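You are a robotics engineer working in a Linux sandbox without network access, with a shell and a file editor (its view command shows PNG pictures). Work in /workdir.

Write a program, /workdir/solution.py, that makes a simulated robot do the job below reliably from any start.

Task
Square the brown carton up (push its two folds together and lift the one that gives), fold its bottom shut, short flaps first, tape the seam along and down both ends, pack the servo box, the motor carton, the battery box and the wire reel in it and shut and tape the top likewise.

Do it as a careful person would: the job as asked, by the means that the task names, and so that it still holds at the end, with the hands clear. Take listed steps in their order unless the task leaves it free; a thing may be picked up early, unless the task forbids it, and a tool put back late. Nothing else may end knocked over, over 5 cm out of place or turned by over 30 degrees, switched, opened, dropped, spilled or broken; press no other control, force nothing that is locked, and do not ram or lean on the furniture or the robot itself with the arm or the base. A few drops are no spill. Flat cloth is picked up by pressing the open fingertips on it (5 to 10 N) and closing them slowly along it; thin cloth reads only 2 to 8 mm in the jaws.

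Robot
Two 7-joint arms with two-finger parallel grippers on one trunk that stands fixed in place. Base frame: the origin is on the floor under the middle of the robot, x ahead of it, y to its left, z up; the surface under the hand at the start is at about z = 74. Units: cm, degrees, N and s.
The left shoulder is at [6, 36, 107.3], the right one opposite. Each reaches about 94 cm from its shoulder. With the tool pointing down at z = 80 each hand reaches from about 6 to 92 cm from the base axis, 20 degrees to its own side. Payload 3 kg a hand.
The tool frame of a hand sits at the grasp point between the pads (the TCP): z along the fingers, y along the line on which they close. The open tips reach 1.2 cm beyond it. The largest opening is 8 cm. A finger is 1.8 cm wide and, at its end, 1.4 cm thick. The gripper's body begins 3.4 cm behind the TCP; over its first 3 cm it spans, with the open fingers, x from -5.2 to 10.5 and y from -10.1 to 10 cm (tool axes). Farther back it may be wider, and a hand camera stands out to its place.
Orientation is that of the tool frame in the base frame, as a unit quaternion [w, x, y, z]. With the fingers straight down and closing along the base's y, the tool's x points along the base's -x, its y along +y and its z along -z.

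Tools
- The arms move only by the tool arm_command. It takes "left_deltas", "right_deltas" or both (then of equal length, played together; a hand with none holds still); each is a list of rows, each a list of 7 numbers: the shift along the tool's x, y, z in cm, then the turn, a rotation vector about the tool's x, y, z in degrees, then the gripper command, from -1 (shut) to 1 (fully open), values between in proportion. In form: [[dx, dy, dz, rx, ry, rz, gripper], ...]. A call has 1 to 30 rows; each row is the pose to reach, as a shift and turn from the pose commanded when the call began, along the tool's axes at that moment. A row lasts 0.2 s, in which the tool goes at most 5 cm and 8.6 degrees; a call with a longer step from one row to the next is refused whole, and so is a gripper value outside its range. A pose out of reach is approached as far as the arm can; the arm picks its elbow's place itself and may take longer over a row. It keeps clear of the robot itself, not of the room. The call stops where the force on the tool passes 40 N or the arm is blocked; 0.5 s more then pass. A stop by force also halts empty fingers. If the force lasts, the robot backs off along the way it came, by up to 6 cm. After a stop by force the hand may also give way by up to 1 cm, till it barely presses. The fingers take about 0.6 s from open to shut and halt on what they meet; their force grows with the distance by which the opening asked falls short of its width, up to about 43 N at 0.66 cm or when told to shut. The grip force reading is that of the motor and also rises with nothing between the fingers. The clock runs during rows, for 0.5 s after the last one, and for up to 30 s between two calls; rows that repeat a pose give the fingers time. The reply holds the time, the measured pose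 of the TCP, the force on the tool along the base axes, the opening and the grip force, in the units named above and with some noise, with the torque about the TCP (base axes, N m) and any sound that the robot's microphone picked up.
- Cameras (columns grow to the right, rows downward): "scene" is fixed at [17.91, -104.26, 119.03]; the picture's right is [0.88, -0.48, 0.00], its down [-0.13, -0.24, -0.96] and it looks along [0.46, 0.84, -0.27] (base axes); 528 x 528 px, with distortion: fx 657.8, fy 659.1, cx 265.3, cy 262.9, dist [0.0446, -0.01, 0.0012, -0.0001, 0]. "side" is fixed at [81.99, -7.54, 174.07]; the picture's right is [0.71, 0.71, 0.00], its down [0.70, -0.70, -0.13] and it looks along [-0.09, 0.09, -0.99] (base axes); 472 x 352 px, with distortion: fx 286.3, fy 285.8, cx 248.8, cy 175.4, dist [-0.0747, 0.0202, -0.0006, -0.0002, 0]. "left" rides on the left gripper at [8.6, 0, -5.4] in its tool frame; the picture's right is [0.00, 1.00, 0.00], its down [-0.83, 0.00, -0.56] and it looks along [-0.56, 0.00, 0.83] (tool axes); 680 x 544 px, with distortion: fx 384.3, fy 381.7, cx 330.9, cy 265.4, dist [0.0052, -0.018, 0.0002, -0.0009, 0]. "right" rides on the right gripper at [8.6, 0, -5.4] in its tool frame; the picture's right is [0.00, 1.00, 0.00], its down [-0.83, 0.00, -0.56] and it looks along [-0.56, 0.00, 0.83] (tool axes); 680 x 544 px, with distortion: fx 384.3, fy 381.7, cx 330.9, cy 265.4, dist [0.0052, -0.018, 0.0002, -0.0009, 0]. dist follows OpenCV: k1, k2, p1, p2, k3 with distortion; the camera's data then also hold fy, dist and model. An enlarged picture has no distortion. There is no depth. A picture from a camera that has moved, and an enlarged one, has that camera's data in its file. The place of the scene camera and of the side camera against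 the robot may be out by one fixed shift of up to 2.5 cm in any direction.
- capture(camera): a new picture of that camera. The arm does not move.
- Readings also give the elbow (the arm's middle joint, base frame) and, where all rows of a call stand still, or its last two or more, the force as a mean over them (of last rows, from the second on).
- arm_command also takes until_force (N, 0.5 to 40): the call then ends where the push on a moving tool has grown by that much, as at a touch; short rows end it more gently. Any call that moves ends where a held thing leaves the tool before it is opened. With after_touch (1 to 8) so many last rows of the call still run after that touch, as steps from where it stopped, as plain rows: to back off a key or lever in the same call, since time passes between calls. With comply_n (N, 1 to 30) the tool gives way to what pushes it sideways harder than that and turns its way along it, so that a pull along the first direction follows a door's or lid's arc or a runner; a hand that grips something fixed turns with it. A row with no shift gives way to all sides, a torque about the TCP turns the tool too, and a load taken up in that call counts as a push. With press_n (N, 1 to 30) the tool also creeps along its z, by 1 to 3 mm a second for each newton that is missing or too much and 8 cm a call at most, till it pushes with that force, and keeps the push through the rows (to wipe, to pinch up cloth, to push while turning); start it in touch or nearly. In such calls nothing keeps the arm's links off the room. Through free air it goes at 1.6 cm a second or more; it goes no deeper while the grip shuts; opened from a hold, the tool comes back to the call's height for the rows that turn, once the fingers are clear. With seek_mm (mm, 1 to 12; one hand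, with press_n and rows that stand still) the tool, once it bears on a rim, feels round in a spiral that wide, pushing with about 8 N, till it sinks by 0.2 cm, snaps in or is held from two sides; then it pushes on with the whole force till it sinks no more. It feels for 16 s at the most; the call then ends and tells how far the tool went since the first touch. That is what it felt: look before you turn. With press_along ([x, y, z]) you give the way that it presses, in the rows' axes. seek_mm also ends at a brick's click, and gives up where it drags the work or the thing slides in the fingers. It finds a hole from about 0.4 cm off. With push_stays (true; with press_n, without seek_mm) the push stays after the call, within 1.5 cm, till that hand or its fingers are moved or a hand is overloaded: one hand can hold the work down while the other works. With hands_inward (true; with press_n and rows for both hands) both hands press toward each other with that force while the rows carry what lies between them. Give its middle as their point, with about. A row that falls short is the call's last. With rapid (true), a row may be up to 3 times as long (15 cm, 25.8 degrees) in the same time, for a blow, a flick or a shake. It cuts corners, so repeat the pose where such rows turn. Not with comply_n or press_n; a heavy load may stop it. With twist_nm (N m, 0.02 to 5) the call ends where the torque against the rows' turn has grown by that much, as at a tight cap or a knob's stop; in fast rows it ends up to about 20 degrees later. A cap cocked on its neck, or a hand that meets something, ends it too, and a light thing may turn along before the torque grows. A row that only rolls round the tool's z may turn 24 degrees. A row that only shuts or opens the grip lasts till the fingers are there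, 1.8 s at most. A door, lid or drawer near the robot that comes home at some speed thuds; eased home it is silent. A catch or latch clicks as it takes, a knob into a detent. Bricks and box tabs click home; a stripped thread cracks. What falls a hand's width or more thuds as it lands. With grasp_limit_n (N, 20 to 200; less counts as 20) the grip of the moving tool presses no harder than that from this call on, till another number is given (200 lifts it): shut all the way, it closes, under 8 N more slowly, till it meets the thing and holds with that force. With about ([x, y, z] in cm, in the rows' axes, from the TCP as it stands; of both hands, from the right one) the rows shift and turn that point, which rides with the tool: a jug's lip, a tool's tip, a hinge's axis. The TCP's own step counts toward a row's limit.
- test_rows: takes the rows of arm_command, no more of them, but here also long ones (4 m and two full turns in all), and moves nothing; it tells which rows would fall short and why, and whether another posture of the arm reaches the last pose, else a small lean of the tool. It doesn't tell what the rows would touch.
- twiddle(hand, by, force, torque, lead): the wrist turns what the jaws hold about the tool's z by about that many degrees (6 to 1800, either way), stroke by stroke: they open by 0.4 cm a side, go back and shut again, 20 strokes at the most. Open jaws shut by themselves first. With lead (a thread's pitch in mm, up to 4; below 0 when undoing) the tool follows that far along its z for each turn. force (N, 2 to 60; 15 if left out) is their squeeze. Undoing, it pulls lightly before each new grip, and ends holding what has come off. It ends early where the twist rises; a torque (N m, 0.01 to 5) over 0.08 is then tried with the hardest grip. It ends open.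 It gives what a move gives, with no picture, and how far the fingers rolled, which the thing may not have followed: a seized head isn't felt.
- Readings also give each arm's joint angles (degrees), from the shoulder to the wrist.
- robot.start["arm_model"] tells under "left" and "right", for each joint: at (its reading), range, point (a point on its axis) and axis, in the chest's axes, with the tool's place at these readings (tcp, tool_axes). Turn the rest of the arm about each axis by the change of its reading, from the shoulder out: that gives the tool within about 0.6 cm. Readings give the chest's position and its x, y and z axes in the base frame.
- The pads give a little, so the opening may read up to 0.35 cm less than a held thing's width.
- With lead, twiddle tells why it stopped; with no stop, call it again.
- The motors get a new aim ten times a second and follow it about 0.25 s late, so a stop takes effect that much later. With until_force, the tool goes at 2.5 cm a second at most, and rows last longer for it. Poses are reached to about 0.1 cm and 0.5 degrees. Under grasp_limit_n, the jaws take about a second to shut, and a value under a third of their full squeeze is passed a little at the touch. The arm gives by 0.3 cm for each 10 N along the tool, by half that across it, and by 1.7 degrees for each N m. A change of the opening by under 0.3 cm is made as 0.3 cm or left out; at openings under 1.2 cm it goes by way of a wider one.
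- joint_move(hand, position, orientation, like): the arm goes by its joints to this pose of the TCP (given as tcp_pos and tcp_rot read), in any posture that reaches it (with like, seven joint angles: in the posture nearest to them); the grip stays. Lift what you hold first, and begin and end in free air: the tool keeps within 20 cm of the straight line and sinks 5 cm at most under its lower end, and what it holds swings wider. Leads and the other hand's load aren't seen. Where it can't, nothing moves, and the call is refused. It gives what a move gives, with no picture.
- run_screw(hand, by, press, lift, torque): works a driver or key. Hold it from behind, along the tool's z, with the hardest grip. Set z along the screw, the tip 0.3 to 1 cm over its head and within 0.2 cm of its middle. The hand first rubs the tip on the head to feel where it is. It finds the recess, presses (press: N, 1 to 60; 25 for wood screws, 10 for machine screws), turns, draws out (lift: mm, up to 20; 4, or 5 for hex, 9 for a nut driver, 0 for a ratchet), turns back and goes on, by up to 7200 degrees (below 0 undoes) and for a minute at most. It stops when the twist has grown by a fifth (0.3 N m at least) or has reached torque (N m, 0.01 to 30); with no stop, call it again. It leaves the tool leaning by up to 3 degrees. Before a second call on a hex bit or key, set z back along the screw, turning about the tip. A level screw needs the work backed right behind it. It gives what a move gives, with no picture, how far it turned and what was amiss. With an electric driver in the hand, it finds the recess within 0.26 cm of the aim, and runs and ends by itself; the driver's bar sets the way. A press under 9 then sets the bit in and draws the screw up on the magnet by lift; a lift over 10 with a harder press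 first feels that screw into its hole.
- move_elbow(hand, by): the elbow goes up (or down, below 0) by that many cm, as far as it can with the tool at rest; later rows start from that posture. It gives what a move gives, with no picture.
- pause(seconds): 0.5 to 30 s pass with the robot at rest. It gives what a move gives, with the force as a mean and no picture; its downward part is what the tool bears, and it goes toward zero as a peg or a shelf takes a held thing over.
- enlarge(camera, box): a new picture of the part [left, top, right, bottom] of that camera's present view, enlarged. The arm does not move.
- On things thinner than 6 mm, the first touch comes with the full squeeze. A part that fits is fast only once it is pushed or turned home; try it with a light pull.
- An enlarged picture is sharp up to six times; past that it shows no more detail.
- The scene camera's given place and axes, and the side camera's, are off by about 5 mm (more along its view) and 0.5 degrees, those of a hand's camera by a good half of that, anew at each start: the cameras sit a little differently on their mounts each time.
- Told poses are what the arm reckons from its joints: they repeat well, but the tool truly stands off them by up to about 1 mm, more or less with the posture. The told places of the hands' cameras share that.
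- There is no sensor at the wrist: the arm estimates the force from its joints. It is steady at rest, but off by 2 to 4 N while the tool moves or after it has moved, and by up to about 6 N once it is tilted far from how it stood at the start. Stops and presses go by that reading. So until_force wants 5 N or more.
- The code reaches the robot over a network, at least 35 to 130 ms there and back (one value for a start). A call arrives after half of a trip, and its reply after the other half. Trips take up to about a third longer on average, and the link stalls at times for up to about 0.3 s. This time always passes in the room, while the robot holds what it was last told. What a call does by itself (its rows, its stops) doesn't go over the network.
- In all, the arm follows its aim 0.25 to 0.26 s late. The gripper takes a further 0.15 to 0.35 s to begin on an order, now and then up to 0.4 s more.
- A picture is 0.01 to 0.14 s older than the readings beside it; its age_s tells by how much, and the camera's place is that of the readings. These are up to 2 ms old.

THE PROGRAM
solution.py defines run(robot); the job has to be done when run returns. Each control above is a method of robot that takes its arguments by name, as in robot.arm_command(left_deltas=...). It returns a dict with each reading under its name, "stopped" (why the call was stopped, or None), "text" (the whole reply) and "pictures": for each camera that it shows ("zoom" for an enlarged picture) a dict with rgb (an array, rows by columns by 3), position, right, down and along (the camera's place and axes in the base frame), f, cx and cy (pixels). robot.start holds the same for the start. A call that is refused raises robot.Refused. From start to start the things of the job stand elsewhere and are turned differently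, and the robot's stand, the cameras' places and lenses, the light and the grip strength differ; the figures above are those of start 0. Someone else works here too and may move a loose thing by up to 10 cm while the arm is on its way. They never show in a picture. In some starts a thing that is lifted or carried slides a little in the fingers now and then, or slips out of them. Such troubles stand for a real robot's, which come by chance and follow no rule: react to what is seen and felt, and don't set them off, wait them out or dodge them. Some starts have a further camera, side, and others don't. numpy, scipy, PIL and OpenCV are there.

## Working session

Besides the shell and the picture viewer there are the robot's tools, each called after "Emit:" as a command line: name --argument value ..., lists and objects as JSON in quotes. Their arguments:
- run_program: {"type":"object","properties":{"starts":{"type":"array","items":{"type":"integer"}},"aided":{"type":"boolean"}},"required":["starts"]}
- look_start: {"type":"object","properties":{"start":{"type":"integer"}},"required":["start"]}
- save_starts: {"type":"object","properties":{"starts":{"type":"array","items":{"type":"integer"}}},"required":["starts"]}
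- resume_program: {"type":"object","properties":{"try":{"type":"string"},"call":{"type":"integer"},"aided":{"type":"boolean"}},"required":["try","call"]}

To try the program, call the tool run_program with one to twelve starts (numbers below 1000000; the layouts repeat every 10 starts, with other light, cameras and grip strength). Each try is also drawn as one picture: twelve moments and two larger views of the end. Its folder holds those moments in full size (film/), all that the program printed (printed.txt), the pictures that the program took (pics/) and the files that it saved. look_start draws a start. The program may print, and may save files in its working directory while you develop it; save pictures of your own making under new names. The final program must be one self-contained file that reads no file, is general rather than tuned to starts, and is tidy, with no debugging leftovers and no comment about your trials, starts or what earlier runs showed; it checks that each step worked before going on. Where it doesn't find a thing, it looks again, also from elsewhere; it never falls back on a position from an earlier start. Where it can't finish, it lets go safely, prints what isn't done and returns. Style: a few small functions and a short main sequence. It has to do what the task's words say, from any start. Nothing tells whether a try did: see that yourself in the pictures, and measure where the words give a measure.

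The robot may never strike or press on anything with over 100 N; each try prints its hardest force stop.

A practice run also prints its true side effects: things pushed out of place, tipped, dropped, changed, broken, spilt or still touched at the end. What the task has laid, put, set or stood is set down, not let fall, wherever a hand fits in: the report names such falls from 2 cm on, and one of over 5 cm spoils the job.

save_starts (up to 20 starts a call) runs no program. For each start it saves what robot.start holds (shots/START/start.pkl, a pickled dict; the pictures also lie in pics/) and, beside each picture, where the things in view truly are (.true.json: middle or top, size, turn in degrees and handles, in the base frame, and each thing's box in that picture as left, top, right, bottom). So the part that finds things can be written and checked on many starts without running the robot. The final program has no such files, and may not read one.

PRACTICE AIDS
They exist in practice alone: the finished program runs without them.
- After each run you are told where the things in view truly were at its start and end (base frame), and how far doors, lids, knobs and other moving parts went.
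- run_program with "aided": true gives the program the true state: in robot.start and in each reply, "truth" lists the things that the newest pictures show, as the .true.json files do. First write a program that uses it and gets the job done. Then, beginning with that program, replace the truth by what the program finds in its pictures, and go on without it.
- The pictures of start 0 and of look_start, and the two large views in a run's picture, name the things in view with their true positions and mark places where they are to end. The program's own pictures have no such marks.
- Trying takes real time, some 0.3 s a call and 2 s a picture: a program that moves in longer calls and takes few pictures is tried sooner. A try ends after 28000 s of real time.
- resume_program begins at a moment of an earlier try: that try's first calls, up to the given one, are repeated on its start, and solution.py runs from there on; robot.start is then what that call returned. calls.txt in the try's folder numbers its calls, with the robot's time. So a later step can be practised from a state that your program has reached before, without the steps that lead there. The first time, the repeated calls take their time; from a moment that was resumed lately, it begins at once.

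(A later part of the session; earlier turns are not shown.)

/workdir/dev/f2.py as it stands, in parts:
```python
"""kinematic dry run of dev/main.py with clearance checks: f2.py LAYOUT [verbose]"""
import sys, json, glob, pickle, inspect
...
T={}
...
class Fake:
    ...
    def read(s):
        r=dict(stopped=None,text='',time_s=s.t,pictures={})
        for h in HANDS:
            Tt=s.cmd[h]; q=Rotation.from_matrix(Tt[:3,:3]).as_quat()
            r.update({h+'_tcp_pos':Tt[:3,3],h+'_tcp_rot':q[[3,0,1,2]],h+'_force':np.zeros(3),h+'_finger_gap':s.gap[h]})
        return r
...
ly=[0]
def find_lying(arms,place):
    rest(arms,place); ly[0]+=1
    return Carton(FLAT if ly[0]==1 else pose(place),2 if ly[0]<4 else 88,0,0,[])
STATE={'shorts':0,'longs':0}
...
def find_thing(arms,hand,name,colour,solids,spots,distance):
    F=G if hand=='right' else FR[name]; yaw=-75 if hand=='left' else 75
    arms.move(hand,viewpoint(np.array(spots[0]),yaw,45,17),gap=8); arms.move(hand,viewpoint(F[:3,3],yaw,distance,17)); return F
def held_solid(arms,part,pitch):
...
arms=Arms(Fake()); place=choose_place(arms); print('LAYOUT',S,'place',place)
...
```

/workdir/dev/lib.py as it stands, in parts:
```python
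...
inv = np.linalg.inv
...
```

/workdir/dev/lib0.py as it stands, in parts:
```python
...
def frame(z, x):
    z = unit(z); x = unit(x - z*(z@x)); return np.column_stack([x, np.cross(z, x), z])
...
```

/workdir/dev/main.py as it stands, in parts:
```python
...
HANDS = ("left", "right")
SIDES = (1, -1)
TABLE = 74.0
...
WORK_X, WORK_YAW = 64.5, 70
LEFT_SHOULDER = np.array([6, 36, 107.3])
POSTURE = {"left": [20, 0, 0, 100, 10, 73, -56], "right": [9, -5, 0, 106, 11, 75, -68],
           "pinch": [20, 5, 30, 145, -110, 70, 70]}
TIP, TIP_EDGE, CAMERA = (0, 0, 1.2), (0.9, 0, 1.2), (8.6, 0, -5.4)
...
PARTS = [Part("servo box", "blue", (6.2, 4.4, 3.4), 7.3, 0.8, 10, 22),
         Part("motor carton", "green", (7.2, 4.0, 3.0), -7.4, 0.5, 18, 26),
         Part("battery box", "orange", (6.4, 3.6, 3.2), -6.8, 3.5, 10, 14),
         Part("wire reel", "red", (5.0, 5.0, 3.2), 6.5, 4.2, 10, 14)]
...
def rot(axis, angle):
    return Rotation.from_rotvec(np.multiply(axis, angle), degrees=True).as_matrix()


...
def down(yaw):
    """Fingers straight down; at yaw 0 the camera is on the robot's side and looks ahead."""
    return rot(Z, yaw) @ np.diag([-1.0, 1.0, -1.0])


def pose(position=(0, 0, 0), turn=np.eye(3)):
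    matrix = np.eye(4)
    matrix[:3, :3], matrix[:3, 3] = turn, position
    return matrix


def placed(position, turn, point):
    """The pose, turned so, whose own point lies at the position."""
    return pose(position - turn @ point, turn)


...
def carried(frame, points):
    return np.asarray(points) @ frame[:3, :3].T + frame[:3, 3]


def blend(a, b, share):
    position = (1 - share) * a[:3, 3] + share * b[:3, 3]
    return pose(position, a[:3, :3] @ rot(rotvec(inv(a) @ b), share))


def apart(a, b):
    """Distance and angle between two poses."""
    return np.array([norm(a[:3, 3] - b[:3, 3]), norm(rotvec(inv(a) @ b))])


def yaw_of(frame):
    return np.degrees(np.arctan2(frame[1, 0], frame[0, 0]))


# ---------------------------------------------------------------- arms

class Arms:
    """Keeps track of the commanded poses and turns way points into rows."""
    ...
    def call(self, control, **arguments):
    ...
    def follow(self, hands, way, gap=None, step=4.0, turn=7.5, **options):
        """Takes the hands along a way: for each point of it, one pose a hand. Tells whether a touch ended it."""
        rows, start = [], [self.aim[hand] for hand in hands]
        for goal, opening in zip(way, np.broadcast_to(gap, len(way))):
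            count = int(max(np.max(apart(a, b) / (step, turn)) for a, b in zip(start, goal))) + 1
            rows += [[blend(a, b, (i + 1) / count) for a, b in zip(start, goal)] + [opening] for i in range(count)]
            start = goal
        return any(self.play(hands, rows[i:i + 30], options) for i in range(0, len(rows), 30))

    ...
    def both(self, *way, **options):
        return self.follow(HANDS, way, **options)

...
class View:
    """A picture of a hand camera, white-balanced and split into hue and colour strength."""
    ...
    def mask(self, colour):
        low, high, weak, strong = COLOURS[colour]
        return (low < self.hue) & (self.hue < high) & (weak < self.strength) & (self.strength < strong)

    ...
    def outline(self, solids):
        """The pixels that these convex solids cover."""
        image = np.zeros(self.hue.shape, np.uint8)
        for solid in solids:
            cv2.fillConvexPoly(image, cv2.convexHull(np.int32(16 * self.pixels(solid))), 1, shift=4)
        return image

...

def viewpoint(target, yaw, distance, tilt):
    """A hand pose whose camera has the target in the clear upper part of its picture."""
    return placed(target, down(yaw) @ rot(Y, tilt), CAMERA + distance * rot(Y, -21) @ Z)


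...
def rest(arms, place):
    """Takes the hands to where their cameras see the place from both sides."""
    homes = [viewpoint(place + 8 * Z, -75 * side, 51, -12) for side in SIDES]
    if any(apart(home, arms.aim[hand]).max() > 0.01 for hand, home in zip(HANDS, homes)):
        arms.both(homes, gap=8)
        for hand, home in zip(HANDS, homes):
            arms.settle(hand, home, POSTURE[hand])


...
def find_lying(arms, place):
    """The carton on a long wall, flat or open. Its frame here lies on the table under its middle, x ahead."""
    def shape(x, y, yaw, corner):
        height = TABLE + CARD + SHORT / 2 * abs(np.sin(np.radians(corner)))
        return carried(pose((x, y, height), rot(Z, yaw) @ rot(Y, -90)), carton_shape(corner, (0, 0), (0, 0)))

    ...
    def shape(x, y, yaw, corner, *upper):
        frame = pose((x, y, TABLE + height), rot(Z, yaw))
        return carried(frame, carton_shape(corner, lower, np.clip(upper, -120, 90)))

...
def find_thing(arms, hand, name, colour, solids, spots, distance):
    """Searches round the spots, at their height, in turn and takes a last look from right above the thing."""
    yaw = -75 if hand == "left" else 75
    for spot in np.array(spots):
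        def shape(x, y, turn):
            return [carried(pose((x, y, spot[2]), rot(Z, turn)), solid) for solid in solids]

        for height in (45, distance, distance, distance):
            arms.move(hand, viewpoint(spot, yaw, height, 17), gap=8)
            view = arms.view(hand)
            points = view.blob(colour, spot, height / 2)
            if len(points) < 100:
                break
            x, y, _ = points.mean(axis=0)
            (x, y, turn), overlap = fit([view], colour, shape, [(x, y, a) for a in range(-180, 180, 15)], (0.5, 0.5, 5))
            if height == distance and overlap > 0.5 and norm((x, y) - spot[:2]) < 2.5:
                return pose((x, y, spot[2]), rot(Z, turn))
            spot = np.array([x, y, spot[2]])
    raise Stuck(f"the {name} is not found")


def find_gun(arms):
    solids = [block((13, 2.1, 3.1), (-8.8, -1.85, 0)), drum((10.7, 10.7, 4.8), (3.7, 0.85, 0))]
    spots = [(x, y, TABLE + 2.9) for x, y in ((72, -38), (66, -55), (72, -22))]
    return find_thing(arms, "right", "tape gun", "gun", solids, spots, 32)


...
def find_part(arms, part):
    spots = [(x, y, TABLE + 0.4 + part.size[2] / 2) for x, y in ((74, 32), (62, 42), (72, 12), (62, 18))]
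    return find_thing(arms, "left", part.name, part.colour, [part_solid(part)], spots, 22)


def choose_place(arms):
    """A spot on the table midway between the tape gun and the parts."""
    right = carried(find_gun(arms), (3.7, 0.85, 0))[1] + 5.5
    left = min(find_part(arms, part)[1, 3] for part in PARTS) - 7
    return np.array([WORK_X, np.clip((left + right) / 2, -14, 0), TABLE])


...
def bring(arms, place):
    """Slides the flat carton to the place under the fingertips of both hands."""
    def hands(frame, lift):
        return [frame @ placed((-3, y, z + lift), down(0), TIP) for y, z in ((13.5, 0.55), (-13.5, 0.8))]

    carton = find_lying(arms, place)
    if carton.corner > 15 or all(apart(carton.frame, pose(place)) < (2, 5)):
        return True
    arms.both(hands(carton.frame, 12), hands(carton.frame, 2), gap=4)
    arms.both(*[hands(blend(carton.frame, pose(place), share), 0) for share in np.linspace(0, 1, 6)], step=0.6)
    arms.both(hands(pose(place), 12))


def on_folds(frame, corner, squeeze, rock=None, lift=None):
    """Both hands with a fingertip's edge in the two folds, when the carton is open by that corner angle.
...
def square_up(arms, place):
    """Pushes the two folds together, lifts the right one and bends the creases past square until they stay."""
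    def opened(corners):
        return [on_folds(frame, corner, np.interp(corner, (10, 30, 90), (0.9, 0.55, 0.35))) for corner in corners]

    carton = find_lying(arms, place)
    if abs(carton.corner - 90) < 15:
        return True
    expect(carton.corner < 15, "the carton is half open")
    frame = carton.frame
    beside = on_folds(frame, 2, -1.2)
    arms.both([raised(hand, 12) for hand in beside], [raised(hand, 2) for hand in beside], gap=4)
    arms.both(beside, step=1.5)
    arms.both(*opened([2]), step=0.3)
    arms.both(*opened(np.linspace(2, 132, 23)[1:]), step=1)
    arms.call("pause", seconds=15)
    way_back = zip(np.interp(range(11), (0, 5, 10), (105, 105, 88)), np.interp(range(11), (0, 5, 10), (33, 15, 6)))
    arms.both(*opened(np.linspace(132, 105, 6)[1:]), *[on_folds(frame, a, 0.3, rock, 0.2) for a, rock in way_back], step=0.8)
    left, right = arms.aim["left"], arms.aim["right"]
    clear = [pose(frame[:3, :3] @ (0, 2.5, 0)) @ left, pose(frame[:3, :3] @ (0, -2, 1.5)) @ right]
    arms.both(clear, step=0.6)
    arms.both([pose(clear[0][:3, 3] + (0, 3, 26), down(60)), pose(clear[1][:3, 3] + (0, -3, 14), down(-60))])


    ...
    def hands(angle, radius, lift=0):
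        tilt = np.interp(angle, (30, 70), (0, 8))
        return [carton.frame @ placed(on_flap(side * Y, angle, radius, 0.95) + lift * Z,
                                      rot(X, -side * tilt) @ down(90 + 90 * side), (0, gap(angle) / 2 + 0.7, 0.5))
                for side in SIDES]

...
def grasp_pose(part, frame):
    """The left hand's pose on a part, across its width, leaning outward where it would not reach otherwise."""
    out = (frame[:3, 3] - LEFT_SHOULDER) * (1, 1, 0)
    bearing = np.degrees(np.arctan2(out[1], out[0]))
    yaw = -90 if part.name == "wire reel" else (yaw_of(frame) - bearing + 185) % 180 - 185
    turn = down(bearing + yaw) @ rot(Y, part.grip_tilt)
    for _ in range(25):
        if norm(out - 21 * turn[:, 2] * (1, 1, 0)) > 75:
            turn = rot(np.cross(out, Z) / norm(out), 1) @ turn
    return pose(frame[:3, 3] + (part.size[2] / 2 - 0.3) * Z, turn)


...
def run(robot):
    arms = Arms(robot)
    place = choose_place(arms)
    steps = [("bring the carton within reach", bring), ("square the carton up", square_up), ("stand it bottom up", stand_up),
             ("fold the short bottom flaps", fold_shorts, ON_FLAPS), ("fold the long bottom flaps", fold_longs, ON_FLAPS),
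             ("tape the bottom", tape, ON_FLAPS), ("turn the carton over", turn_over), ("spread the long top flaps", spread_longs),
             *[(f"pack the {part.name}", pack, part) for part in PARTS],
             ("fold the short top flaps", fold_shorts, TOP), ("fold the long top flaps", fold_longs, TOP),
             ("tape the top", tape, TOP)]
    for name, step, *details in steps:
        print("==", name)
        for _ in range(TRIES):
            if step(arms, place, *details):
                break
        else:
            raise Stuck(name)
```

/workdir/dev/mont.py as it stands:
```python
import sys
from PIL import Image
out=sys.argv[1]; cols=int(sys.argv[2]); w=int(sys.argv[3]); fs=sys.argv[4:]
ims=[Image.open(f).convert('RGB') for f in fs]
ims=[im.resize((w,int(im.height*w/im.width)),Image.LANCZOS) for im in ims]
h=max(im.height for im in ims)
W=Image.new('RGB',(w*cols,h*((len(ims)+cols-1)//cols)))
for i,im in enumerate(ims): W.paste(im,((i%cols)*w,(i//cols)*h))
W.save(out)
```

```bash
cd /workdir && python3 - <<'E'
import json,glob
for s in range(10):
    seen={}
    for f in sorted(glob.glob(f'shots/{s}/pics/*.true.json')+glob.glob(f'shots/{s+10}/pics/*.true.json')):
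        d=json.load(open(f))
        things=d if isinstance(d,list) else d.get('things',d)
        for t in things:
            seen[t['name']]=t
    print(s, ' | '.join(f"{k[:12]} {[round(v) for v in (t.get('centre') or t.get('top') or [0,0])[:2]]} {round(t.get('yaw') or 0)}" for k,t in sorted(seen.items())))
print(json.dumps(things[0])[:600])
E
sed -n 1,200p dev/e.py | head -120
```

```text
0 battery box [78, 25] 176 | brown carton [76, -5] -91 | brown carton [66, -20] 0 | brown carton [84, -20] 0 | brown carton [75, -20] 0 | brown carton [67, -5] 0 | brown carton [84, -5] 0 | brown carton [71, -5] -91 | brown carton [67, -1] 0 | brown carton [76, -1] 0 | brown carton [67, -23] 0 | brown carton [84, -23] 0 | brown carton [75, -23] 0 | motor carton [70, 15] -93 | red tape gun [77, -41] -14 | servo box [79, 15] -175 | spares tray [74, 20] -179 | wire reel [69, 25] -179
1 battery box [68, 36] -108 | brown carton [71, 4] -91 | brown carton [62, -11] 0 | brown carton [80, -11] 0 | brown carton [71, -11] 0 | brown carton [62, 4] 0 | brown carton [80, 4] 0 | brown carton [67, 4] -91 | brown carton [63, 8] 0 | brown carton [80, 8] 0 | brown carton [71, 8] 0 | brown carton [62, -14] 0 | brown carton [79, -14] 0 | brown carton [71, -14] 0 | motor carton [76, 25] -17 | red tape gun [71, -36] 4 | servo box [79, 34] -99 | spares tray [72, 31] -103 | wire reel [66, 28] -103
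2 battery box [83, 26] 90 | brown carton [74, 1] -103 | brown carton [62, -11] 0 | brown carton [80, -15] 0 | brown carton [71, -13] 0 | brown carton [66, 3] 0 | brown carton [83, -1] 0 | brown carton [70, 2] -103 | brown carton [67, 7] 0 | brown carton [83, 3] 0 | brown carton [75, 5] 0 | brown carton [62, -15] 0 | motor carton [72, 34] -179 | red tape gun [75, -38] 7 | servo box [72, 25] 99 | spares tray [77, 30] 95 | wire reel [82, 35] 95
3 battery box [74, 38] 177 | brown carton [67, 2] -81 | brown carton [61, -14] 0 | brown carton [78, -11] 0 | brown carton [69, -12] 0 | brown carton [58, 1] 0 | brown carton [76, 4] 0 | brown carton [63, 2] -81 | brown carton [58, 4] 0 | brown carton [66, 6] 0 | brown carton [62, -17] 0 | brown carton [70, -16] 0 | motor carton [66, 27] -92 | red tape gun [73, -32] 2 | servo box [74, 27] -174 | spares tray [70, 32] -178 | wire reel [65, 38] -178
4 battery box [80, 39] 167 | brown carton [68, 5] -69 | brown carton [65, -12] 0 | brown carton [82, -6] 0 | brown carton [73, -9] 0 | brown carton [60, 2] 0 | brown carton [76, 8] 0 | brown carton [64, 3] -69 | brown carton [59, 5] 0 | brown carton [75, 11] 0 | brown carton [67, 8] 0 | brown carton [67, -15] 0 | brown carton [75, -12] 0 | motor carton [70, 30] -102 | red tape gun [74, -27] 3 | servo box [78, 28] 176 | spares tray [75, 34] 172 | wire reel [71, 40] 172
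5 battery box [78, 41] 119 | brown carton [74, 2] -104 | brown carton [62, -10] 0 | brown carton [80, -14] 0 | brown carton [71, -12] 0 | brown carton [66, 4] 0 | brown carton [83, 0] 0 | brown carton [70, 3] -104 | brown carton [67, 8] 0 | brown carton [84, 4] 0 | brown carton [75, 6] 0 | brown carton [62, -14] 0 | brown carton [78, -18] 0 | brown carton [70, -16] 0 | motor carton [64, 43] -150 | red tape gun [72, -34] 0 | servo box [69, 35] 128 | spares tray [71, 42] 124 | wire reel [73, 49] 124
6 battery box [74, 26] -18 | brown carton [73, 0] -110 | brown carton [60, -11] 0 | brown carton [76, -17] 0 | brown carton [68, -14] 0 | brown carton [65, 3] 0 | brown carton [82, -3] 0 | brown carton [69, 2] -110 | brown carton [67, 7] 0 | brown carton [82, 1] 0 | brown carton [75, 4] 0 | brown carton [59, -14] 0 | brown carton [75, -20] 0 | brown carton [67, -17] 0 | motor carton [84, 34] 73 | red tape gun [84, -39] -17 | servo box [76, 37] -9 | wire reel [82, 24] -13
7 battery box [77, 33] 67 | brown carton [71, 0] -90 | brown carton [62, -14] 0 | brown carton [80, -14] 0 | brown carton [71, -14] 0 | brown carton [62, 0] 0 | brown carton [80, 0] 0 | brown carton [66, 0] -90 | brown carton [62, 4] 0 | brown carton [71, 4] 0 | brown carton [62, -18] 0 | brown carton [80, -18] 0 | brown carton [71, -18] 0 | motor carton [70, 45] 158 | servo box [67, 37] 76 | spares tray [74, 39] 72 | wire reel [80, 42] 72
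8 battery box [84, 31] 172 | brown carton [73, -1] -100 | brown carton [62, -14] 0 | brown carton [80, -17] 0 | brown carton [71, -15] 0 | brown carton [65, 1] 0 | brown carton [82, -2] 0 | brown carton [69, 0] -100 | brown carton [66, 4] 0 | brown carton [82, 1] 0 | brown carton [74, 3] 0 | brown carton [62, -17] 0 | brown carton [78, -20] 0 | brown carton [70, -19] 0 | motor carton [75, 21] -97 | red tape gun [78, -37] -11 | servo box [84, 20] -179 | spares tray [79, 26] 177 | wire reel [75, 31] 177
9 battery box [78, 35] 177 | brown carton [69, -10] -73 | brown carton [65, -27] 0 | brown carton [82, -22] 0 | brown carton [73, -24] 0 | brown carton [60, -13] 0 | brown carton [77, -8] 0 | brown carton [64, -12] -73 | brown carton [60, -9] 0 | brown carton [76, -4] 0 | brown carton [68, -7] 0 | brown carton [66, -30] 0 | motor carton [70, 24] -92 | servo box [79, 24] -174 | spares tray [74, 29] -178 | wire reel [70, 35] -178
{"name": "brown carton", "centre": [68.7, -10.2, 74.2], "size": [22.0, 10.1, 0.4], "yaw": -73.0, "tilt": 0, "foot_top_z": [74.0, 74.3]}
def down(yaw): return rot(Z, yaw)@DOWN
RL, RR = down(90), down(-90)
E = (0.9, 0, 1.2)
def tipat(C, p, R, tip=(0, 0, 1.2)): return C@pose(vec(*p)-R@vec(*tip), R)
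def state(b, n=None): b.snap('scene', n); print('   ', b.angles(), b.last['left_elbow'], b.last['right_elbow'])
def sweep(b, ps, **kw): return b.move([p[0] for p in ps], [p[1] for p in ps], **kw)
def find_flat(b):
    t = b.truth['brown carton']
    return pose([*t['centre'][:2], 74], rot(Z, t['yaw']+90))
def find_lying(b):
    t = b.truth['brown carton back wall']['centre']
    return pose(t, rot(Z, b.truth['brown carton']['yaw']+90)@rot(Y, -90))@pose((-7.67, 0, 0))
def find_standing(b):
    b.snap('scene'); w = {k: vec(*b.truth['brown carton'+k]['centre']) for k in ('', ' back wall', ' left wall', ' right wall')}
    d = w[' left wall']-w[' right wall']
    return pose([*np.mean(list(w.values()), 0)[:2], 74], rot(Z, (np.degrees(np.arctan2(d[1], d[0]))-90+20) % 180-20))
def square(b, top=132):
    C = find_flat(b)
    Rl, Rr = rot(X, -12)@RL, rot(X, 20)@RR
    t = lambda p, R: tipat(C, p, R, E)
    b.move(t((0, 3, 10), RL), t((0, -20, 10), RR), gap=4)
    b.move(t((0, 3, 2), RL), t((0, -20, 2), RR), gap=4)
    b.move(t((0, 3, .6), RL), t((0, -20, .8), RR), step=.4)
    b.move(t((-7, 6, .6), RL), t((-7, -17, .8), RR), step=.8)
    b.move(t((-7, 6, 4), RL), t((-7, -17, 4), RR)); state(b); C = find_flat(b)
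    b.move(t((0, 12, 3), Rl), t((0, -27, 2), Rr), gap=4)
    b.move(t((0, 12, .45), Rl), t((0, -27, .8), Rr), step=2)
    def hands(th, d, rho=None, lift=None):
        rho = np.interp(th, [30, 90, 145], [0, 30, 42]) if rho is None else rho; al = th-rho
        H2 = vec(0, -11, .35+(np.interp(th, [8, 30], [.05, .8]) if lift is None else lift))
        H1 = H2+22*rot(X, rho)@Y; H3 = H2-15*rot(X, -al)@Y; dia = unit(H1-H3)
        return (t(H1-d*dia, rot(X, -max(np.interp(al, [10, 45, 60, 103], [12, 25, 38, 75]), 12))@RL),
                t(H3+d*dia, rot(X, np.interp(th, [10, 60], [20, 35]))@RR))
    sq = lambda a: np.interp(a, [10, 30, 90], [.9, .55, .35])
    sweep(b, [hands(2, .9)], step=.3)
    for a0, a1 in [(2, 40), (40, top)]:
        sweep(b, [hands(a, sq(a)) for a in np.linspace(a0, a1, 11)[1:]], step=1); state(b)
    b.call('pause', seconds=15)
    sweep(b, [hands(a, sq(a)) for a in np.linspace(top, 105, 6)[1:]]+[hands(105, .3, rho=r, lift=.2) for r in np.linspace(33, 15, 6)], step=1); state(b)
    sweep(b, [hands(a, .3, rho=r, lift=.2) for a, r in zip(np.linspace(105, 88, 6), np.linspace(15, 3, 6))], step=.6); state(b)
    b.move(shifted(b.aim['left'], (0, 2.5, 1)), shifted(b.aim['right'], (0, -2, 1.5)), step=.6); state(b)
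    b.move(pose(b.aim['left'][:3, 3]*(1, 1, 0)+(0, 2, 100), RL), pose((55, -30, 105), down(-45)))
    state(b)
def rest(b, hands=HANDS):
    home = {'left': pose((54, 28, 108), down(-45)), 'right': pose((54, -28, 108), down(45))}
    b.move(**{h: home[h] for h in hands})
    for h in hands:
        q = Rot.from_matrix(home[h][:3, :3]).as_quat(); sg = 1 if h == 'left' else -1
        if abs(b.last[h+'_joint angles'][2]) > 15:
            r = b.call('joint_move', hand=h, position=list(home[h][:3, 3]), orientation=list(q[[3, 0, 1, 2]]), like=[-9*sg, -8, 0, 128, 0, 61, -35])
            print('rest', h, r[h+'_joint angles'], r['time_s'])
def turn_up(b, K, zc):
    """lying tube -> standing at K"""
    B0 = find_lying(b)
    grip = pose((7.67, 0, 10.4), down(90))
    G0 = B0@grip
    rest(b); b.move(right=[pose((55, -20, 105), down(45)), pose((48, -8, 100), rot(Y, -40)@down(90)), shifted(G0, (-6, 0, 0))], gap=4)
    b.go('right', G0, step=2); b.grip('right', 0); state(b)
    B1 = pose((K[0, 3], K[1, 3], 74+zc))
    way = [shifted(blend(B0, B1, u), (0, 0, 7*np.sin(np.pi*min(u*.85+.1, 1))+2*u))@grip for u in np.linspace(0, 1, 9)]
    B2 = K@pose((0, 0, zc), rot(Z, 180))
    b.move(right=[shifted(G0, (0, 0, 2))]+way, step=2, turn=6)
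    b.move(right=[shifted(blend(B1, B2, u), (0, 0, 2))@grip for u in np.linspace(0, 1, 8)], step=2, turn=6)
    b.move(right=B2@grip, step=.5)
    b.grip('right', 4); b.move(right=shifted(b.aim['right'], (0, 0, 9))); state(b, 'stood')
PSI = 70
def flap_point(o, half, zh, a, r, off):
    a = np.radians(a)
    return o*(half-r*np.sin(a)+off*np.cos(a))+Z*(zh+r*np.cos(a)+off*np.sin(a))
def shorts(b, K, zc):
    gap = lambda a: np.interp(a, [-15, 60], [2, 8])
    def hands(a, r, up=0):
        out = []
        for sg, yaw in ((1, 180), (-1, 0)):
            R = rot(X, -sg*np.interp(a, [30, 70], [0, 8]))@down(yaw)
            ty = -sg*np.sign(R[1, 1])
            out.append(tipat(K, flap_point(sg*Y, 11.18, zc+4.65, a, r, .95)+up*Z, R, (0, ty*(gap(a)/2+.7), .5)))
        return out
    up = hands(-15, 5.5, up=6)
    sweep(b, [[shifted(up[0], K[:3, :3]@(14, 0, 0)), shifted(up[1], K[:3, :3]@(-10, 0, 0))], up, hands(-15, 5.5)], gap=2)
    aa = np.linspace(-15, 148, 17)
    sweep(b, [hands(a, np.interp(a, [40, 110, 148], [5.5, 4.2, 3.6])) for a in aa], gap=gap(aa), step=1.2); state(b, 'short')
    b.call('pause', seconds=5)
    sweep(b, [hands(a, 3.6) for a in np.linspace(148, 70, 5)[1:]]+[hands(70, 3.6, up=9)], step=2); state(b)
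def longs(b, K, zc, splayed=False):
    def hands(a, r, up=0, out=0):
        return [tipat(K, flap_point(sg*X, 7.67, zc+5.1, a, r, 1.2)+up*Z+out*sg*X, rot(Y, sg*np.interp(a, [0, 70], (8, 28)))@down(yaw), (0, 0, .3)) for sg, yaw in ((1, 180), (-1, 0))]
    up = hands(-12, 6, up=5)
    if splayed:
        low = lambda n, z, tilt: [tipat(K, (sg*n, 0, zc+z), rot(Y, sg*tilt)@down(yaw), (0, 0, .3)) for sg, yaw in ((1, 180), (-1, 0))]
        sweep(b, [low(19, 16, 28), low(17.5, 7, 28)], gap=5); state(b, 'l0')
        sweep(b, [low(14.8, 7.2, 28), low(12.6, 9.5, 22), hands(-12, 6)], step=1.2); state(b, 'l1')
    else: sweep(b, [[shifted(up[0], K[:3, :3]@(0, 13, 0)), shifted(up[1], K[:3, :3]@(0, -13, 0))], up, hands(-12, 6)], gap=5)
    sweep(b, [hands(a, np.interp(a, [30, 80], [6, 4.6])) for a in np.linspace(-12, 93, 13)[1:]], step=1.2); state(b, 'long')
    b.call('pause', seconds=8)
    sweep(b, [hands(a, 4.6) for a in np.linspace(90, 30, 4)[1:]]+[hands(20, 4.6, up=8, out=8)], step=2); state(b)
ROLLER = vec(14.15, -5.05, 0)
HOLD = pose((-3.6, -1.85, 0), DOWN)
def gun_at(K, s, z, lean):
    R = rot(X, -lean)@np.column_stack([-Z, -Y, -X])
    return tipat(K, (0, s, z), R, ROLLER)@HOLD
def find_gun(b):
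    pic = b.snap('right', 'gun')
    im = cv2.GaussianBlur(pic['rgb'], (0, 0), 1).astype(float)+5
    red = ((im[..., 0] > 2*im[..., 1]) & (im[..., 2] > .7*im[..., 1])).astype(np.uint8)
    n, lab, st, _ = cv2.connectedComponentsWithStats(cv2.morphologyEx(red, cv2.MORPH_CLOSE, np.ones((3, 3))))
    hub = handle = None
    for i in np.argsort(-st[1:, 4])[:2]+1:
        c = max(cv2.findContours((lab == i).astype(np.uint8), cv2.RETR_EXTERNAL, cv2.CHAIN_APPROX_NONE)[0], key=len)[:, 0]
        mid, size, _ = cv2.minAreaRect(onz(pic, c, 79.3)[:, :2].astype(np.float32))
        if max(size) < 1.5*min(size): hub = vec(*mid)
        else: handle = vec(*cv2.minAreaRect(onz(pic, c, 77.8)[:, :2].astype(np.float32))[0])
    d = hub-handle; R = rot(Z, np.degrees(np.arctan2(d[1], d[0])-np.arctan2(2.7, 12.5)))
    return pose(vec(*hub, 76.9)-R@(3.7, .85, 0), R)
def take_gun(b, K, top):
    b.move(right=[pose((62, -36, 116), down(0))], gap=6)
    G = find_gun(b); print(G)
    b.move(right=[shifted(G@HOLD, (0, 0, 6))]); b.move(right=G@HOLD, step=2); b.grip('right', 0)
    b.move(right=shifted(G@HOLD, (-2, 0, 14)), step=2)
    S = gun_at(K, -16, top+3, -10)
```

View /workdir/start0/pics/000_scene.png

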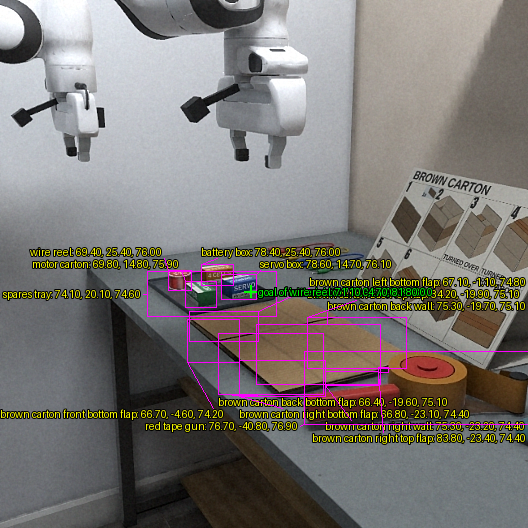

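```bash
cd /workdir && python3 - <<'E'
p='dev/main.py'; s=open(p).read()
def rep(a,b,n=1):
    global s
    assert s.count(a)>=1,a
    s=s.replace(a,b)
rep('LEFT_SHOULDER = np.array([6, 36, 107.3])\n','SHOULDER = {"left": np.array([6, 36, 107.3]), "right": np.array([6, -36, 107.3])}\n')
rep('''# ---------------------------------------------------------------- arms
''','''def in_reach(hand, goal, pivot=TIP):
    """The goal, leant about a point of the tool as far as it takes to bring the wrist within the arm's reach."""
    spot = carried(goal, pivot)
    axis = np.cross(spot - SHOULDER[hand], Z)
    for angle in np.arange(0, 40, 0.5):
        leant = placed(spot, rot(axis / norm(axis), angle) @ goal[:3, :3], pivot)
        x, y, z = carried(inv(leant), SHOULDER[hand])
        if np.hypot(np.hypot(x, y) - 8.8, z + 21) < 70:
            break
    return leant


# ---------------------------------------------------------------- arms
''')
rep('''        for goal, opening in zip(way, np.broadcast_to(gap, len(way))):
''','''        for goal, opening in zip(way, np.broadcast_to(gap, len(way))):
            goal = list(map(in_reach, hands, goal))
''')
rep('''def viewpoint(target, yaw, distance, tilt):
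    """A hand pose whose camera has the target in the clear upper part of its picture."""
    return placed(target, down(yaw) @ rot(Y, tilt), CAMERA + distance * rot(Y, -21) @ Z)
''','''def viewpoint(hand, target, distance, tilt):
    """A pose in which the hand's camera, facing inward, has the target in the clear upper part of its picture."""
    focus = CAMERA + distance * rot(Y, -21) @ Z
    return in_reach(hand, placed(target, down(-75 if hand == "left" else 75) @ rot(Y, tilt), focus), focus)
''')
rep('[viewpoint(place + 8 * Z, -75 * side, 51, -12) for side in SIDES]','[viewpoint(hand, place + 8 * Z, 51, -12) for hand in HANDS]')
rep('''    yaw = -75 if hand == "left" else 75
''','')
rep('viewpoint(spot, yaw, height, 17)','viewpoint(hand, spot, height, 17)')
rep('''    """A spot on the table midway between the tape gun and the parts."""
    right = carried(find_gun(arms), (3.7, 0.85, 0))[1] + 5.5
    left = min(find_part(arms, part)[1, 3] for part in PARTS) - 7
    return np.array([WORK_X, np.clip((left + right) / 2, -14, 0), TABLE])
''','''    """A spot on the table that leaves the hands room between the tape gun and the parts."""
    clear_of_gun = find_gun(arms)[1, 3] + 30
    clear_of_parts = min(find_part(arms, part)[1, 3] for part in PARTS) - 28
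    return np.array([WORK_X, min(max(-6, clear_of_gun), clear_of_parts), TABLE])
''')
rep('placed((-3, y, z + lift)','placed((-1, y, z + lift)')
rep('on_folds(frame, 2, -1.2)','on_folds(frame, 2, -0.8)')
rep('''    """The left hand's pose on a part, across its width, leaning outward where it would not reach otherwise."""
    out = (frame[:3, 3] - LEFT_SHOULDER) * (1, 1, 0)
''','''    """The left hand's pose on a part, across its width."""
    out = frame[:3, 3] - SHOULDER["left"]
''')
rep('''    for _ in range(25):
        if norm(out - 21 * turn[:, 2] * (1, 1, 0)) > 75:
            turn = rot(np.cross(out, Z) / norm(out), 1) @ turn
    return pose(frame[:3, 3] + (part.size[2] / 2 - 0.3) * Z, turn)
''','''    return in_reach("left", pose(frame[:3, 3] + (part.size[2] / 2 - 0.3) * Z, turn))
''')
rep('''    steps = [("bring the carton within reach", bring), ("square the carton up", square_up), ("stand it bottom up", stand_up),
''','''    steps = [("bring the carton within reach", bring), ("square the carton up", square_up), ("stand it bottom up", stand_up),
''')
rep('''    carton = find_lying(arms, place)
    if carton.corner > 15 or all(apart(carton.frame, pose(place)) < (2, 5)):
        return True
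''','''    carton, goal = find_lying(arms, place), pose(place - 3 * X)
    if carton.corner > 15 or all(apart(carton.frame, goal) < (1.5, 5)):
        return True
''')
rep('blend(carton.frame, pose(place), share), 0)','blend(carton.frame, goal, share), 0)')
rep('arms.both(hands(pose(place), 12))','arms.both(hands(goal, 12))')
open(p,'w').write(s)
p='dev/f2.py'; s=open(p).read()
rep("FLAT if ly[0]==1 else pose(place)","FLAT if ly[0]==1 else pose(place-3*X)")
rep("; yaw=-75 if hand=='left' else 75","")
rep("viewpoint(np.array(spots[0]),yaw,45,17)","viewpoint(hand,np.array(spots[0]),45,17)")
rep("viewpoint(F[:3,3],yaw,distance,17)","viewpoint(hand,F[:3,3],distance,17)")
open(p,'w').write(s)
E
for i in 0 1 2 3 4; do python3 dev/f2.py $i > tmp/emu$i.txt 2>&1 & python3 dev/f2.py $((i+5)) > tmp/emu$((i+5)).txt 2>&1; wait; done; for i in 0 1 2 3 4 5 6 7 8 9; do grep -v 'r roll 0.[67] [0-9]*;$' tmp/emu$i.txt | grep -v 'fold_longs:[0-9]* arms [12]\.[0-9] ;$' | cut -c1-170 | head -24; done
```

```text
LAYOUT 0 place [ 64.5 -13.3  74. ]
    square_up:432 l finger tray 0.9 ;
    square_up:433 l finger tray 0.1 ; r handle -0.1 49;
    square_up:434 l finger tray 0.4 ; r handle -0.1 49;
    square_up:435 r handle 0.7 49;
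    square_up:438 l table 1.1 49;
    square_up:441 l table 1.1 45; l tray -0.1 45;
    tape:625 r roll 0.8 6;
    tape:626 r roll 0.8 6;
    tape:625 r roll 0.8 6;
    tape:626 r roll 0.8 6;
time 519
LAYOUT 1 place [64.5 -6.  74. ]
    square_up:432 r roll 0.9 10;
    square_up:434 r roll 0.9 10;
    square_up:438 l table 1.1 49;
    square_up:441 l table 1.1 45;
    tape:625 r roll 0.8 6;
    tape:626 r roll 0.8 6;
    tape:625 r roll 0.8 6;
    tape:626 r roll 0.8 6;
time 507
LAYOUT 2 place [64.5 -6.  74. ]
    square_up:438 l table 1.1 49;
    square_up:441 l table 1.1 45;
    tape:625 r roll 0.8 6;
    tape:626 r roll 0.8 6;
    tape:625 r roll 0.8 6;
    tape:626 r roll 0.8 6;
time 512
LAYOUT 3 place [64.5 -2.  74. ]
    bring:401 r roll -0.2 0;
    square_up:438 l table 1.1 49;
    square_up:441 l table 1.1 45; l motor carton 0.4 79; l tray 0.7 47;
    tape:625 r roll 0.8 6;
    tape:626 r roll 0.8 6;
    tape:625 r roll 0.8 6;
    tape:626 r roll 0.8 6;
time 514
LAYOUT 4 place [64.5  0.1 74. ]
    bring:401 r roll -0.2 11;
    square_up:432 r roll 1.0 10;
    square_up:434 r roll 0.9 10;
    square_up:438 l table 1.1 49;
    square_up:441 l table 1.1 45;
    tape:625 r roll 0.8 6;
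    tape:626 r roll 0.8 6;
    tape:625 r roll 0.8 6;
    tape:626 r roll 0.8 6;
time 513
LAYOUT 5 place [64.5 -4.  74. ]
    square_up:438 l table 1.1 49;
    square_up:441 l table 1.1 45;
    tape:625 r roll 0.8 6;
    tape:626 r roll 0.8 6;
    pack:663 l J6 7.7 ;
    pack:664 l J6 3.4 ;
    pack:665 l J6 3.4 ;
    pack:667 l J6 7.0 ;
    pack:663 l wall -1.8 63;
    pack:664 l wall -1.8 63;
    pack:665 l wall -1.8 63;
    pack:667 l wall -1.8 63;
    pack:677 l wall 1.5 63;
    tape:625 r roll 0.8 6;
    tape:626 r roll 0.8 6;
time 511
LAYOUT 6 place [64.5 -6.  74. ]
    square_up:438 l table 1.1 49;
    square_up:441 l table 1.1 45;
    tape:625 r roll 0.8 6;
    tape:626 r roll 0.8 6;
    tape:625 r roll 0.8 6;
    tape:626 r roll 0.8 6;
time 513
LAYOUT 7 place [64.5 -6.  74. ]
    square_up:438 l table 1.1 49;
    square_up:441 l table 1.1 45;
    tape:625 r roll 0.8 6;
    tape:626 r roll 0.8 6;
    pack:663 l wall 2.3 21;
    pack:664 l wall 2.3 21;
    pack:665 l wall 2.3 21;
    pack:667 l wall 2.3 21;
    tape:625 r roll 0.8 6;
    tape:626 r roll 0.8 6;
time 509
LAYOUT 8 place [64.5 -8.1 74. ]
    square_up:433 r handle -0.1 49;
    square_up:434 r handle -0.0 49;
    square_up:438 l table 1.1 49;
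    square_up:441 l table 1.1 45;
    tape:625 r roll 0.8 6;
    tape:626 r roll 0.8 6;
    tape:625 r roll 0.8 6;
    tape:626 r roll 0.8 6;
time 517
LAYOUT 9 place [64.5 -6.  74. ]
    bring:401 r roll -0.2 11;
    square_up:438 l table 1.1 49;
    square_up:441 l table 1.1 45;
    tape:625 r roll 0.8 6;
    tape:626 r roll 0.8 6;
    tape:625 r roll 0.8 6;
    tape:626 r roll 0.8 6;
time 518
```

```bash
cd /workdir && ls shots/5/pics && python3 dev/mont.py tmp/m.png 2 680 shots/5/pics/000_left.png shots/7/pics/000_left.png shots/5/pics/000_scene.png shots/15/pics/000_side.png 2>&1 || python3 dev/mont.py tmp/m.png 2 680 shots/5/pics/000_left.png shots/7/pics/000_left.png shots/5/pics/000_scene.png shots/15/pics/000_left.png; cat shots/5/pics/000_left.json
```

```text
000_left.json
000_left.png
000_left.true.json
000_right.json
000_right.png
000_right.true.json
000_scene.json
000_scene.png
000_scene.true.json
000_side.json
000_side.png
000_side.true.json
{"position": [46.2, 36.56, 110.56], "right": [0.0004, 1.0, -0.0013], "down": [0.8268, 0.0004, 0.5626], "along": [0.5626, -0.0013, -0.8268], "f": 384.3, "cx": 330.9, "cy": 265.4, "fy": 381.7, "dist": [0.0052, -0.018, 0.0002, -0.0009, 0], "model": "radial", "age_s": 0.035}
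```

View /workdir/tmp/m.png

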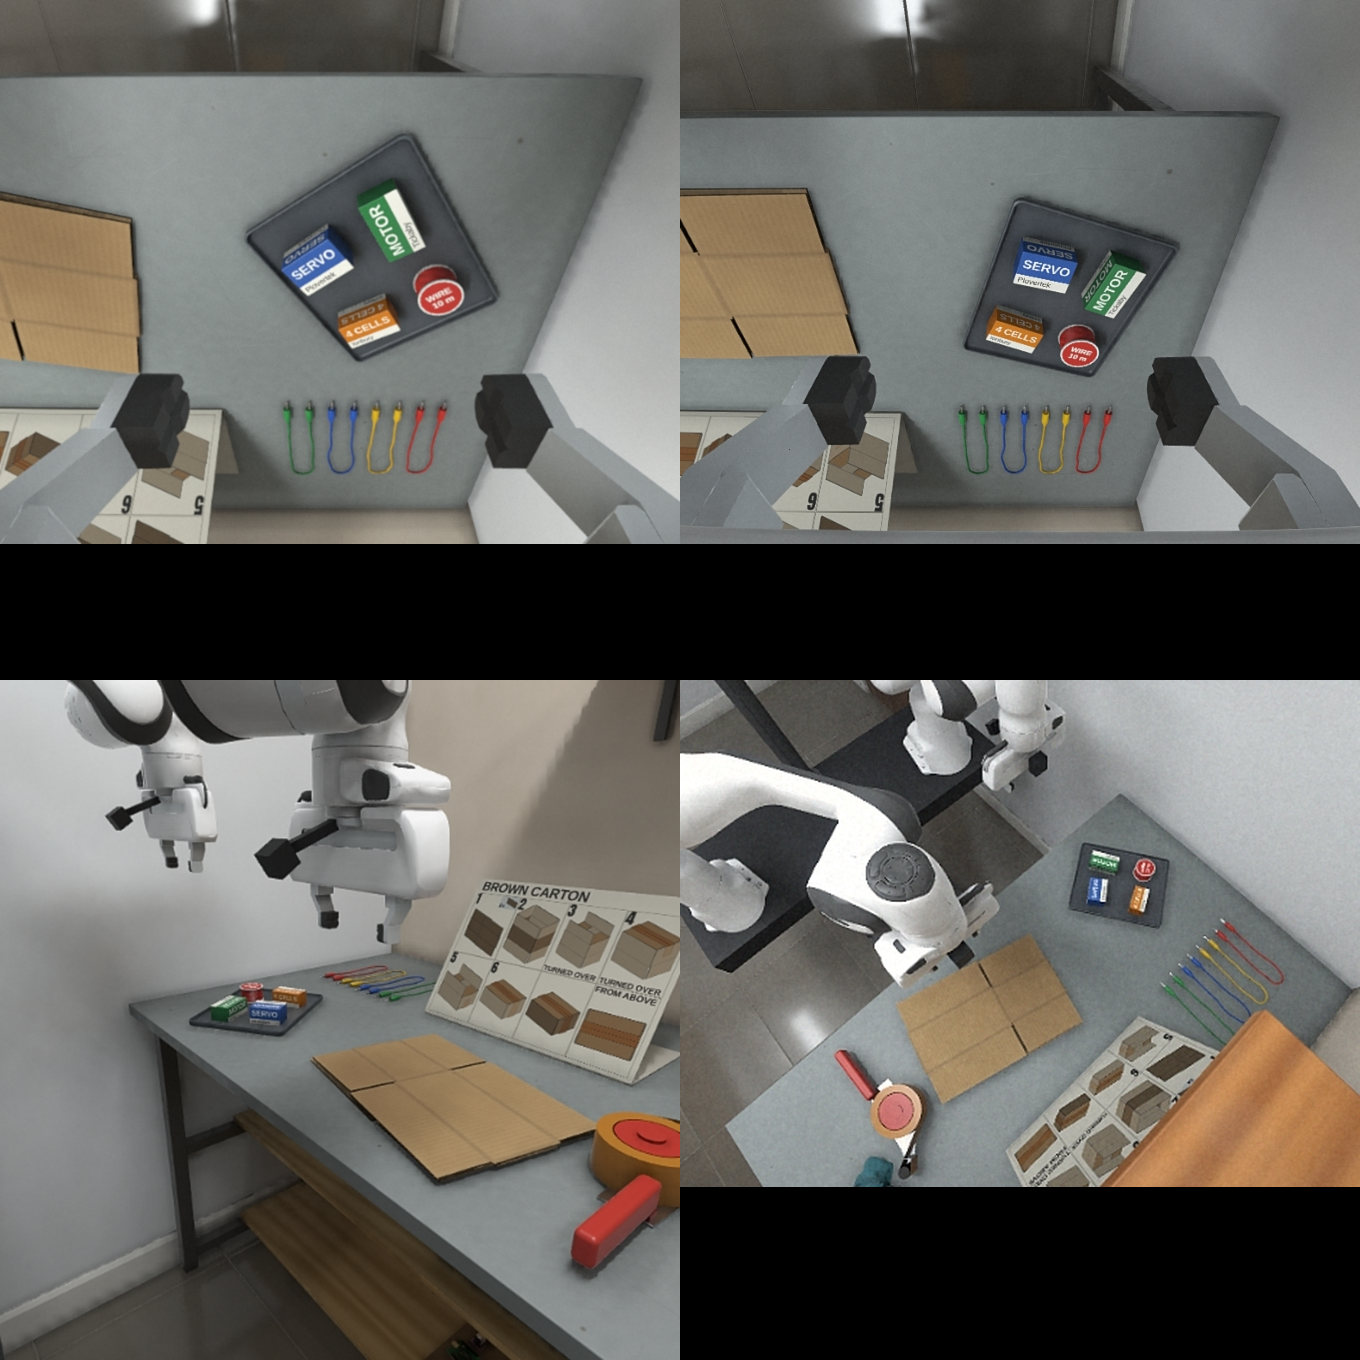

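```bash
cd /workdir && python3 - <<'E'
import json,numpy as np
def P(s,u,v,z=74):
    c=json.load(open(f'shots/{s}/pics/000_left.json'))
    d=np.array(c['along'])+np.array(c['right'])*(u-c['cx'])/c['f']+np.array(c['down'])*(v-c['cy'])/c['fy']
    p=np.array(c['position']); return (p+d*(z-p[2])/d[2]).round(1)
print(P(5,642,80),P(5,469,500),P(5,497,298),P(7,1278-680,118),P(7,1137-680,497))
E
```

```text
[51.6 63.4 74. ] [127.5  63.8  74. ] [75.9 56.8 74. ] [51.1 58.2 74. ] [125.5  58.6  74. ]
```

```bash
cd /workdir && python3 - <<'E'
p='dev/main.py'; s=open(p).read()
def rep(a,b,n=1):
    global s
    assert s.count(a)>=1,a
    s=s.replace(a,b)
rep('''    yaw = -90 if part.name == "wire reel" else (yaw_of(frame) - bearing + 185) % 180 - 185
    turn = down(bearing + yaw) @ rot(Y, part.grip_tilt)
''','''    least = bearing + np.interp(norm(out[:2]), (60, 68), (-135, -185))
    yaw = bearing - 90 if part.name == "wire reel" else least + (yaw_of(frame) - least) % 180
    turn = down(yaw) @ rot(Y, part.grip_tilt)
''')
rep('((13.5, 0.55), (-13.5, 0.8))','((14, 0.55), (-9.5, 0.8))')
open(p,'w').write(s)
E
cat > dev/wrap.py <<'E'

# ================================================================ DEV WRAPPER
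import os, sys, pickle, inspect, time
np.set_printoptions(precision=2, suppress=True, linewidth=200)
_call = Arms.call
_N = [0]
def _where():
    skip = ('call', '_logged', '_where', 'play', 'follow', 'both', 'move', 'grip', '<genexpr>', '<listcomp>', 'settle', 'run_gun', 'view')
    f = sys._getframe(1)
    while f.f_code.co_name in skip: f = f.f_back
    return f'{f.f_code.co_name}:{f.f_lineno}'
def _logged(self, control, **kw):
    _N[0] += 1
    r = _call(self, control, **kw)
    if control in ('capture', 'enlarge'): return r
    hs = [h for h in HANDS if h + '_deltas' in kw or kw.get('hand') == h] or HANDS
    extra = [l for l in ('stopped', 'heard') if r.get(l)]
    words = [w for w in ('out of reach', 'leant', 'left the', 'slid', 'slipp', 'fell short') if w in r['text']]
    print(f"  #{_N[0]} t{r['time_s']:.0f} {_where()} {control if control != 'arm_command' else ''}",
          *[f"{h[0]}{np.round(r[h + '_tcp_pos'], 1)} F{np.round(r[h + '_force']).astype(int)} g{r[h + '_finger_gap']}" for h in hs],
          *[f'{k}={r[k]}' for k in extra], *(['TEXT:', [l for l in r['text'].split('\n') if any(w in l for w in words)]] if words else []))
    return r
Arms.call = _logged
def _truth(arms):
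    if 'truth' not in arms.robot.start: return {}
    r = arms.call('capture', camera='scene')
    return {t['name']: t for t in r.get('truth', [])}
_fit = fit
_K = [0]
def fit(views, colour, shape, guesses, steps):
    t = time.process_time()
    numbers, overlap = _fit(views, colour, shape, guesses, steps)
    _K[0] += 1
    print(f'  fit{_K[0]} {colour} {numbers} overlap {overlap:.3f} ({time.process_time() - t:.1f}s)')
    tiles = []
    for v in views:
        im = v.rgb.copy()
        for m, c in ((np.uint8(v.mask(colour)), (0, 255, 255)), (v.outline(shape(*numbers)), (255, 0, 255))):
            cv2.drawContours(im, cv2.findContours(m, cv2.RETR_LIST, cv2.CHAIN_APPROX_NONE)[0], -1, c, 1)
        tiles.append(im)
    cv2.imwrite(f'fit{_K[0]:03d}.jpg', np.hstack(tiles)[..., ::-1])
    return numbers, overlap
_vinit = View.__init__
def _vi(self, picture):
    _vinit(self, picture)
    lens = np.array([[picture["f"], 0, picture["cx"]], [0, picture.get("fy", picture["f"]), picture["cy"]], [0, 0, 1]])
    self.rgb = cv2.undistort(picture["rgb"], lens, np.array(picture.get("dist", np.zeros(5))))
View.__init__ = _vi
_fs, _fl, _ft = find_standing, find_lying, find_thing
def _walls(T):
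    ks = ['brown carton' + k for k in ('', ' back wall', ' left wall', ' right wall')]
    if not all(k in T for k in ks): return None
    w = np.array([T[k]['centre'] for k in ks]); d = w[2] - w[3]; e = w[0] - w[1]
    return w.mean(0), d, e
def find_standing(arms, *a, **k):
    c = _fs(arms, *a, **k); w = _walls(_truth(arms))
    if w:
        yaw = (np.degrees(np.arctan2(w[1][1], w[1][0])) - 90 - yaw_of(c.frame) + 90) % 180 - 90
        print('   ERR standing', c.frame[:3, :3].T @ (c.frame[:3, 3] - w[0]), f'yaw {-yaw:.1f} true corner {np.degrees(np.arccos(w[1] @ w[2] / norm(w[1]) / norm(w[2]))):.1f}')
    return c
def find_lying(arms, *a, **k):
    c = _fl(arms, *a, **k); T = _truth(arms); w = _walls(T)
    if w: print('   ERR lying', (c.frame[:3, 3] - w[0])[:2], f"yaw {yaw_of(c.frame) - T['brown carton']['yaw'] - 90:.1f} true corner {np.degrees(np.arccos(abs(w[1] @ w[2]) / norm(w[1]) / norm(w[2]))):.1f} z {w[0][2]:.2f}")
    return c
def find_thing(arms, hand, name, *a, **k):
    f = _ft(arms, hand, name, *a, **k); T = _truth(arms); t = T.get(name) or T.get('red ' + name)
    if t: print('   ERR', name, f[:3, :3].T @ (f[:3, 3] - t['centre']), f"yaw {(yaw_of(f) - t['yaw'] + 90) % 180 - 90:.1f}")
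    return f
E
cat > dev/mk2.sh <<'E'
#!/bin/bash
# dev/mk2.sh [try call]
cd /workdir
R=None; [ -n "$1" ] && R="('$1', $2)"
{ cat dev/main.py dev/wrap.py $EXTRA; echo "RESUME = $R"; cat dev/harness.py; } > solution.py
python3 -m py_compile solution.py
E
chmod +x dev/mk2.sh; dev/mk2.sh; for i in 3 4 5 9; do python3 dev/f2.py $i 2>&1 | grep -v 'r roll 0.[678] [0-9]*;$' | grep -v 'l table 1.1' | cut -c1-170 | head -14; done
```

```text
LAYOUT 3 place [64.5 -2.  74. ]
    fold_longs:520 arms 1.6 ;
    fold_longs:520 arms 1.6 ;
time 513
LAYOUT 4 place [64.5  0.1 74. ]
    bring:401 r roll -0.2 11;
    square_up:432 r roll 1.0 10;
    square_up:434 r roll 0.9 10;
    fold_longs:520 arms 1.6 ;
    fold_longs:520 arms 1.6 ;
time 513
LAYOUT 5 place [64.5 -4.  74. ]
    fold_longs:520 arms 1.6 ;
    pack:664 l wall 2.8 32;
    pack:665 l wall 2.8 32;
    pack:666 l wall 2.8 32;
    pack:668 l wall 2.8 32;
    pack:664 l wall -1.8 63;
    pack:665 l wall -1.8 63;
    pack:666 l wall -1.8 63;
    pack:668 l wall -1.8 63;
    pack:678 l wall 1.5 63;
    fold_longs:520 arms 1.6 ;
time 512
LAYOUT 9 place [64.5 -6.  74. ]
    bring:401 r roll 1.0 11;
    fold_longs:520 arms 1.6 ;
    fold_longs:520 arms 1.6 ;
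time 518
```

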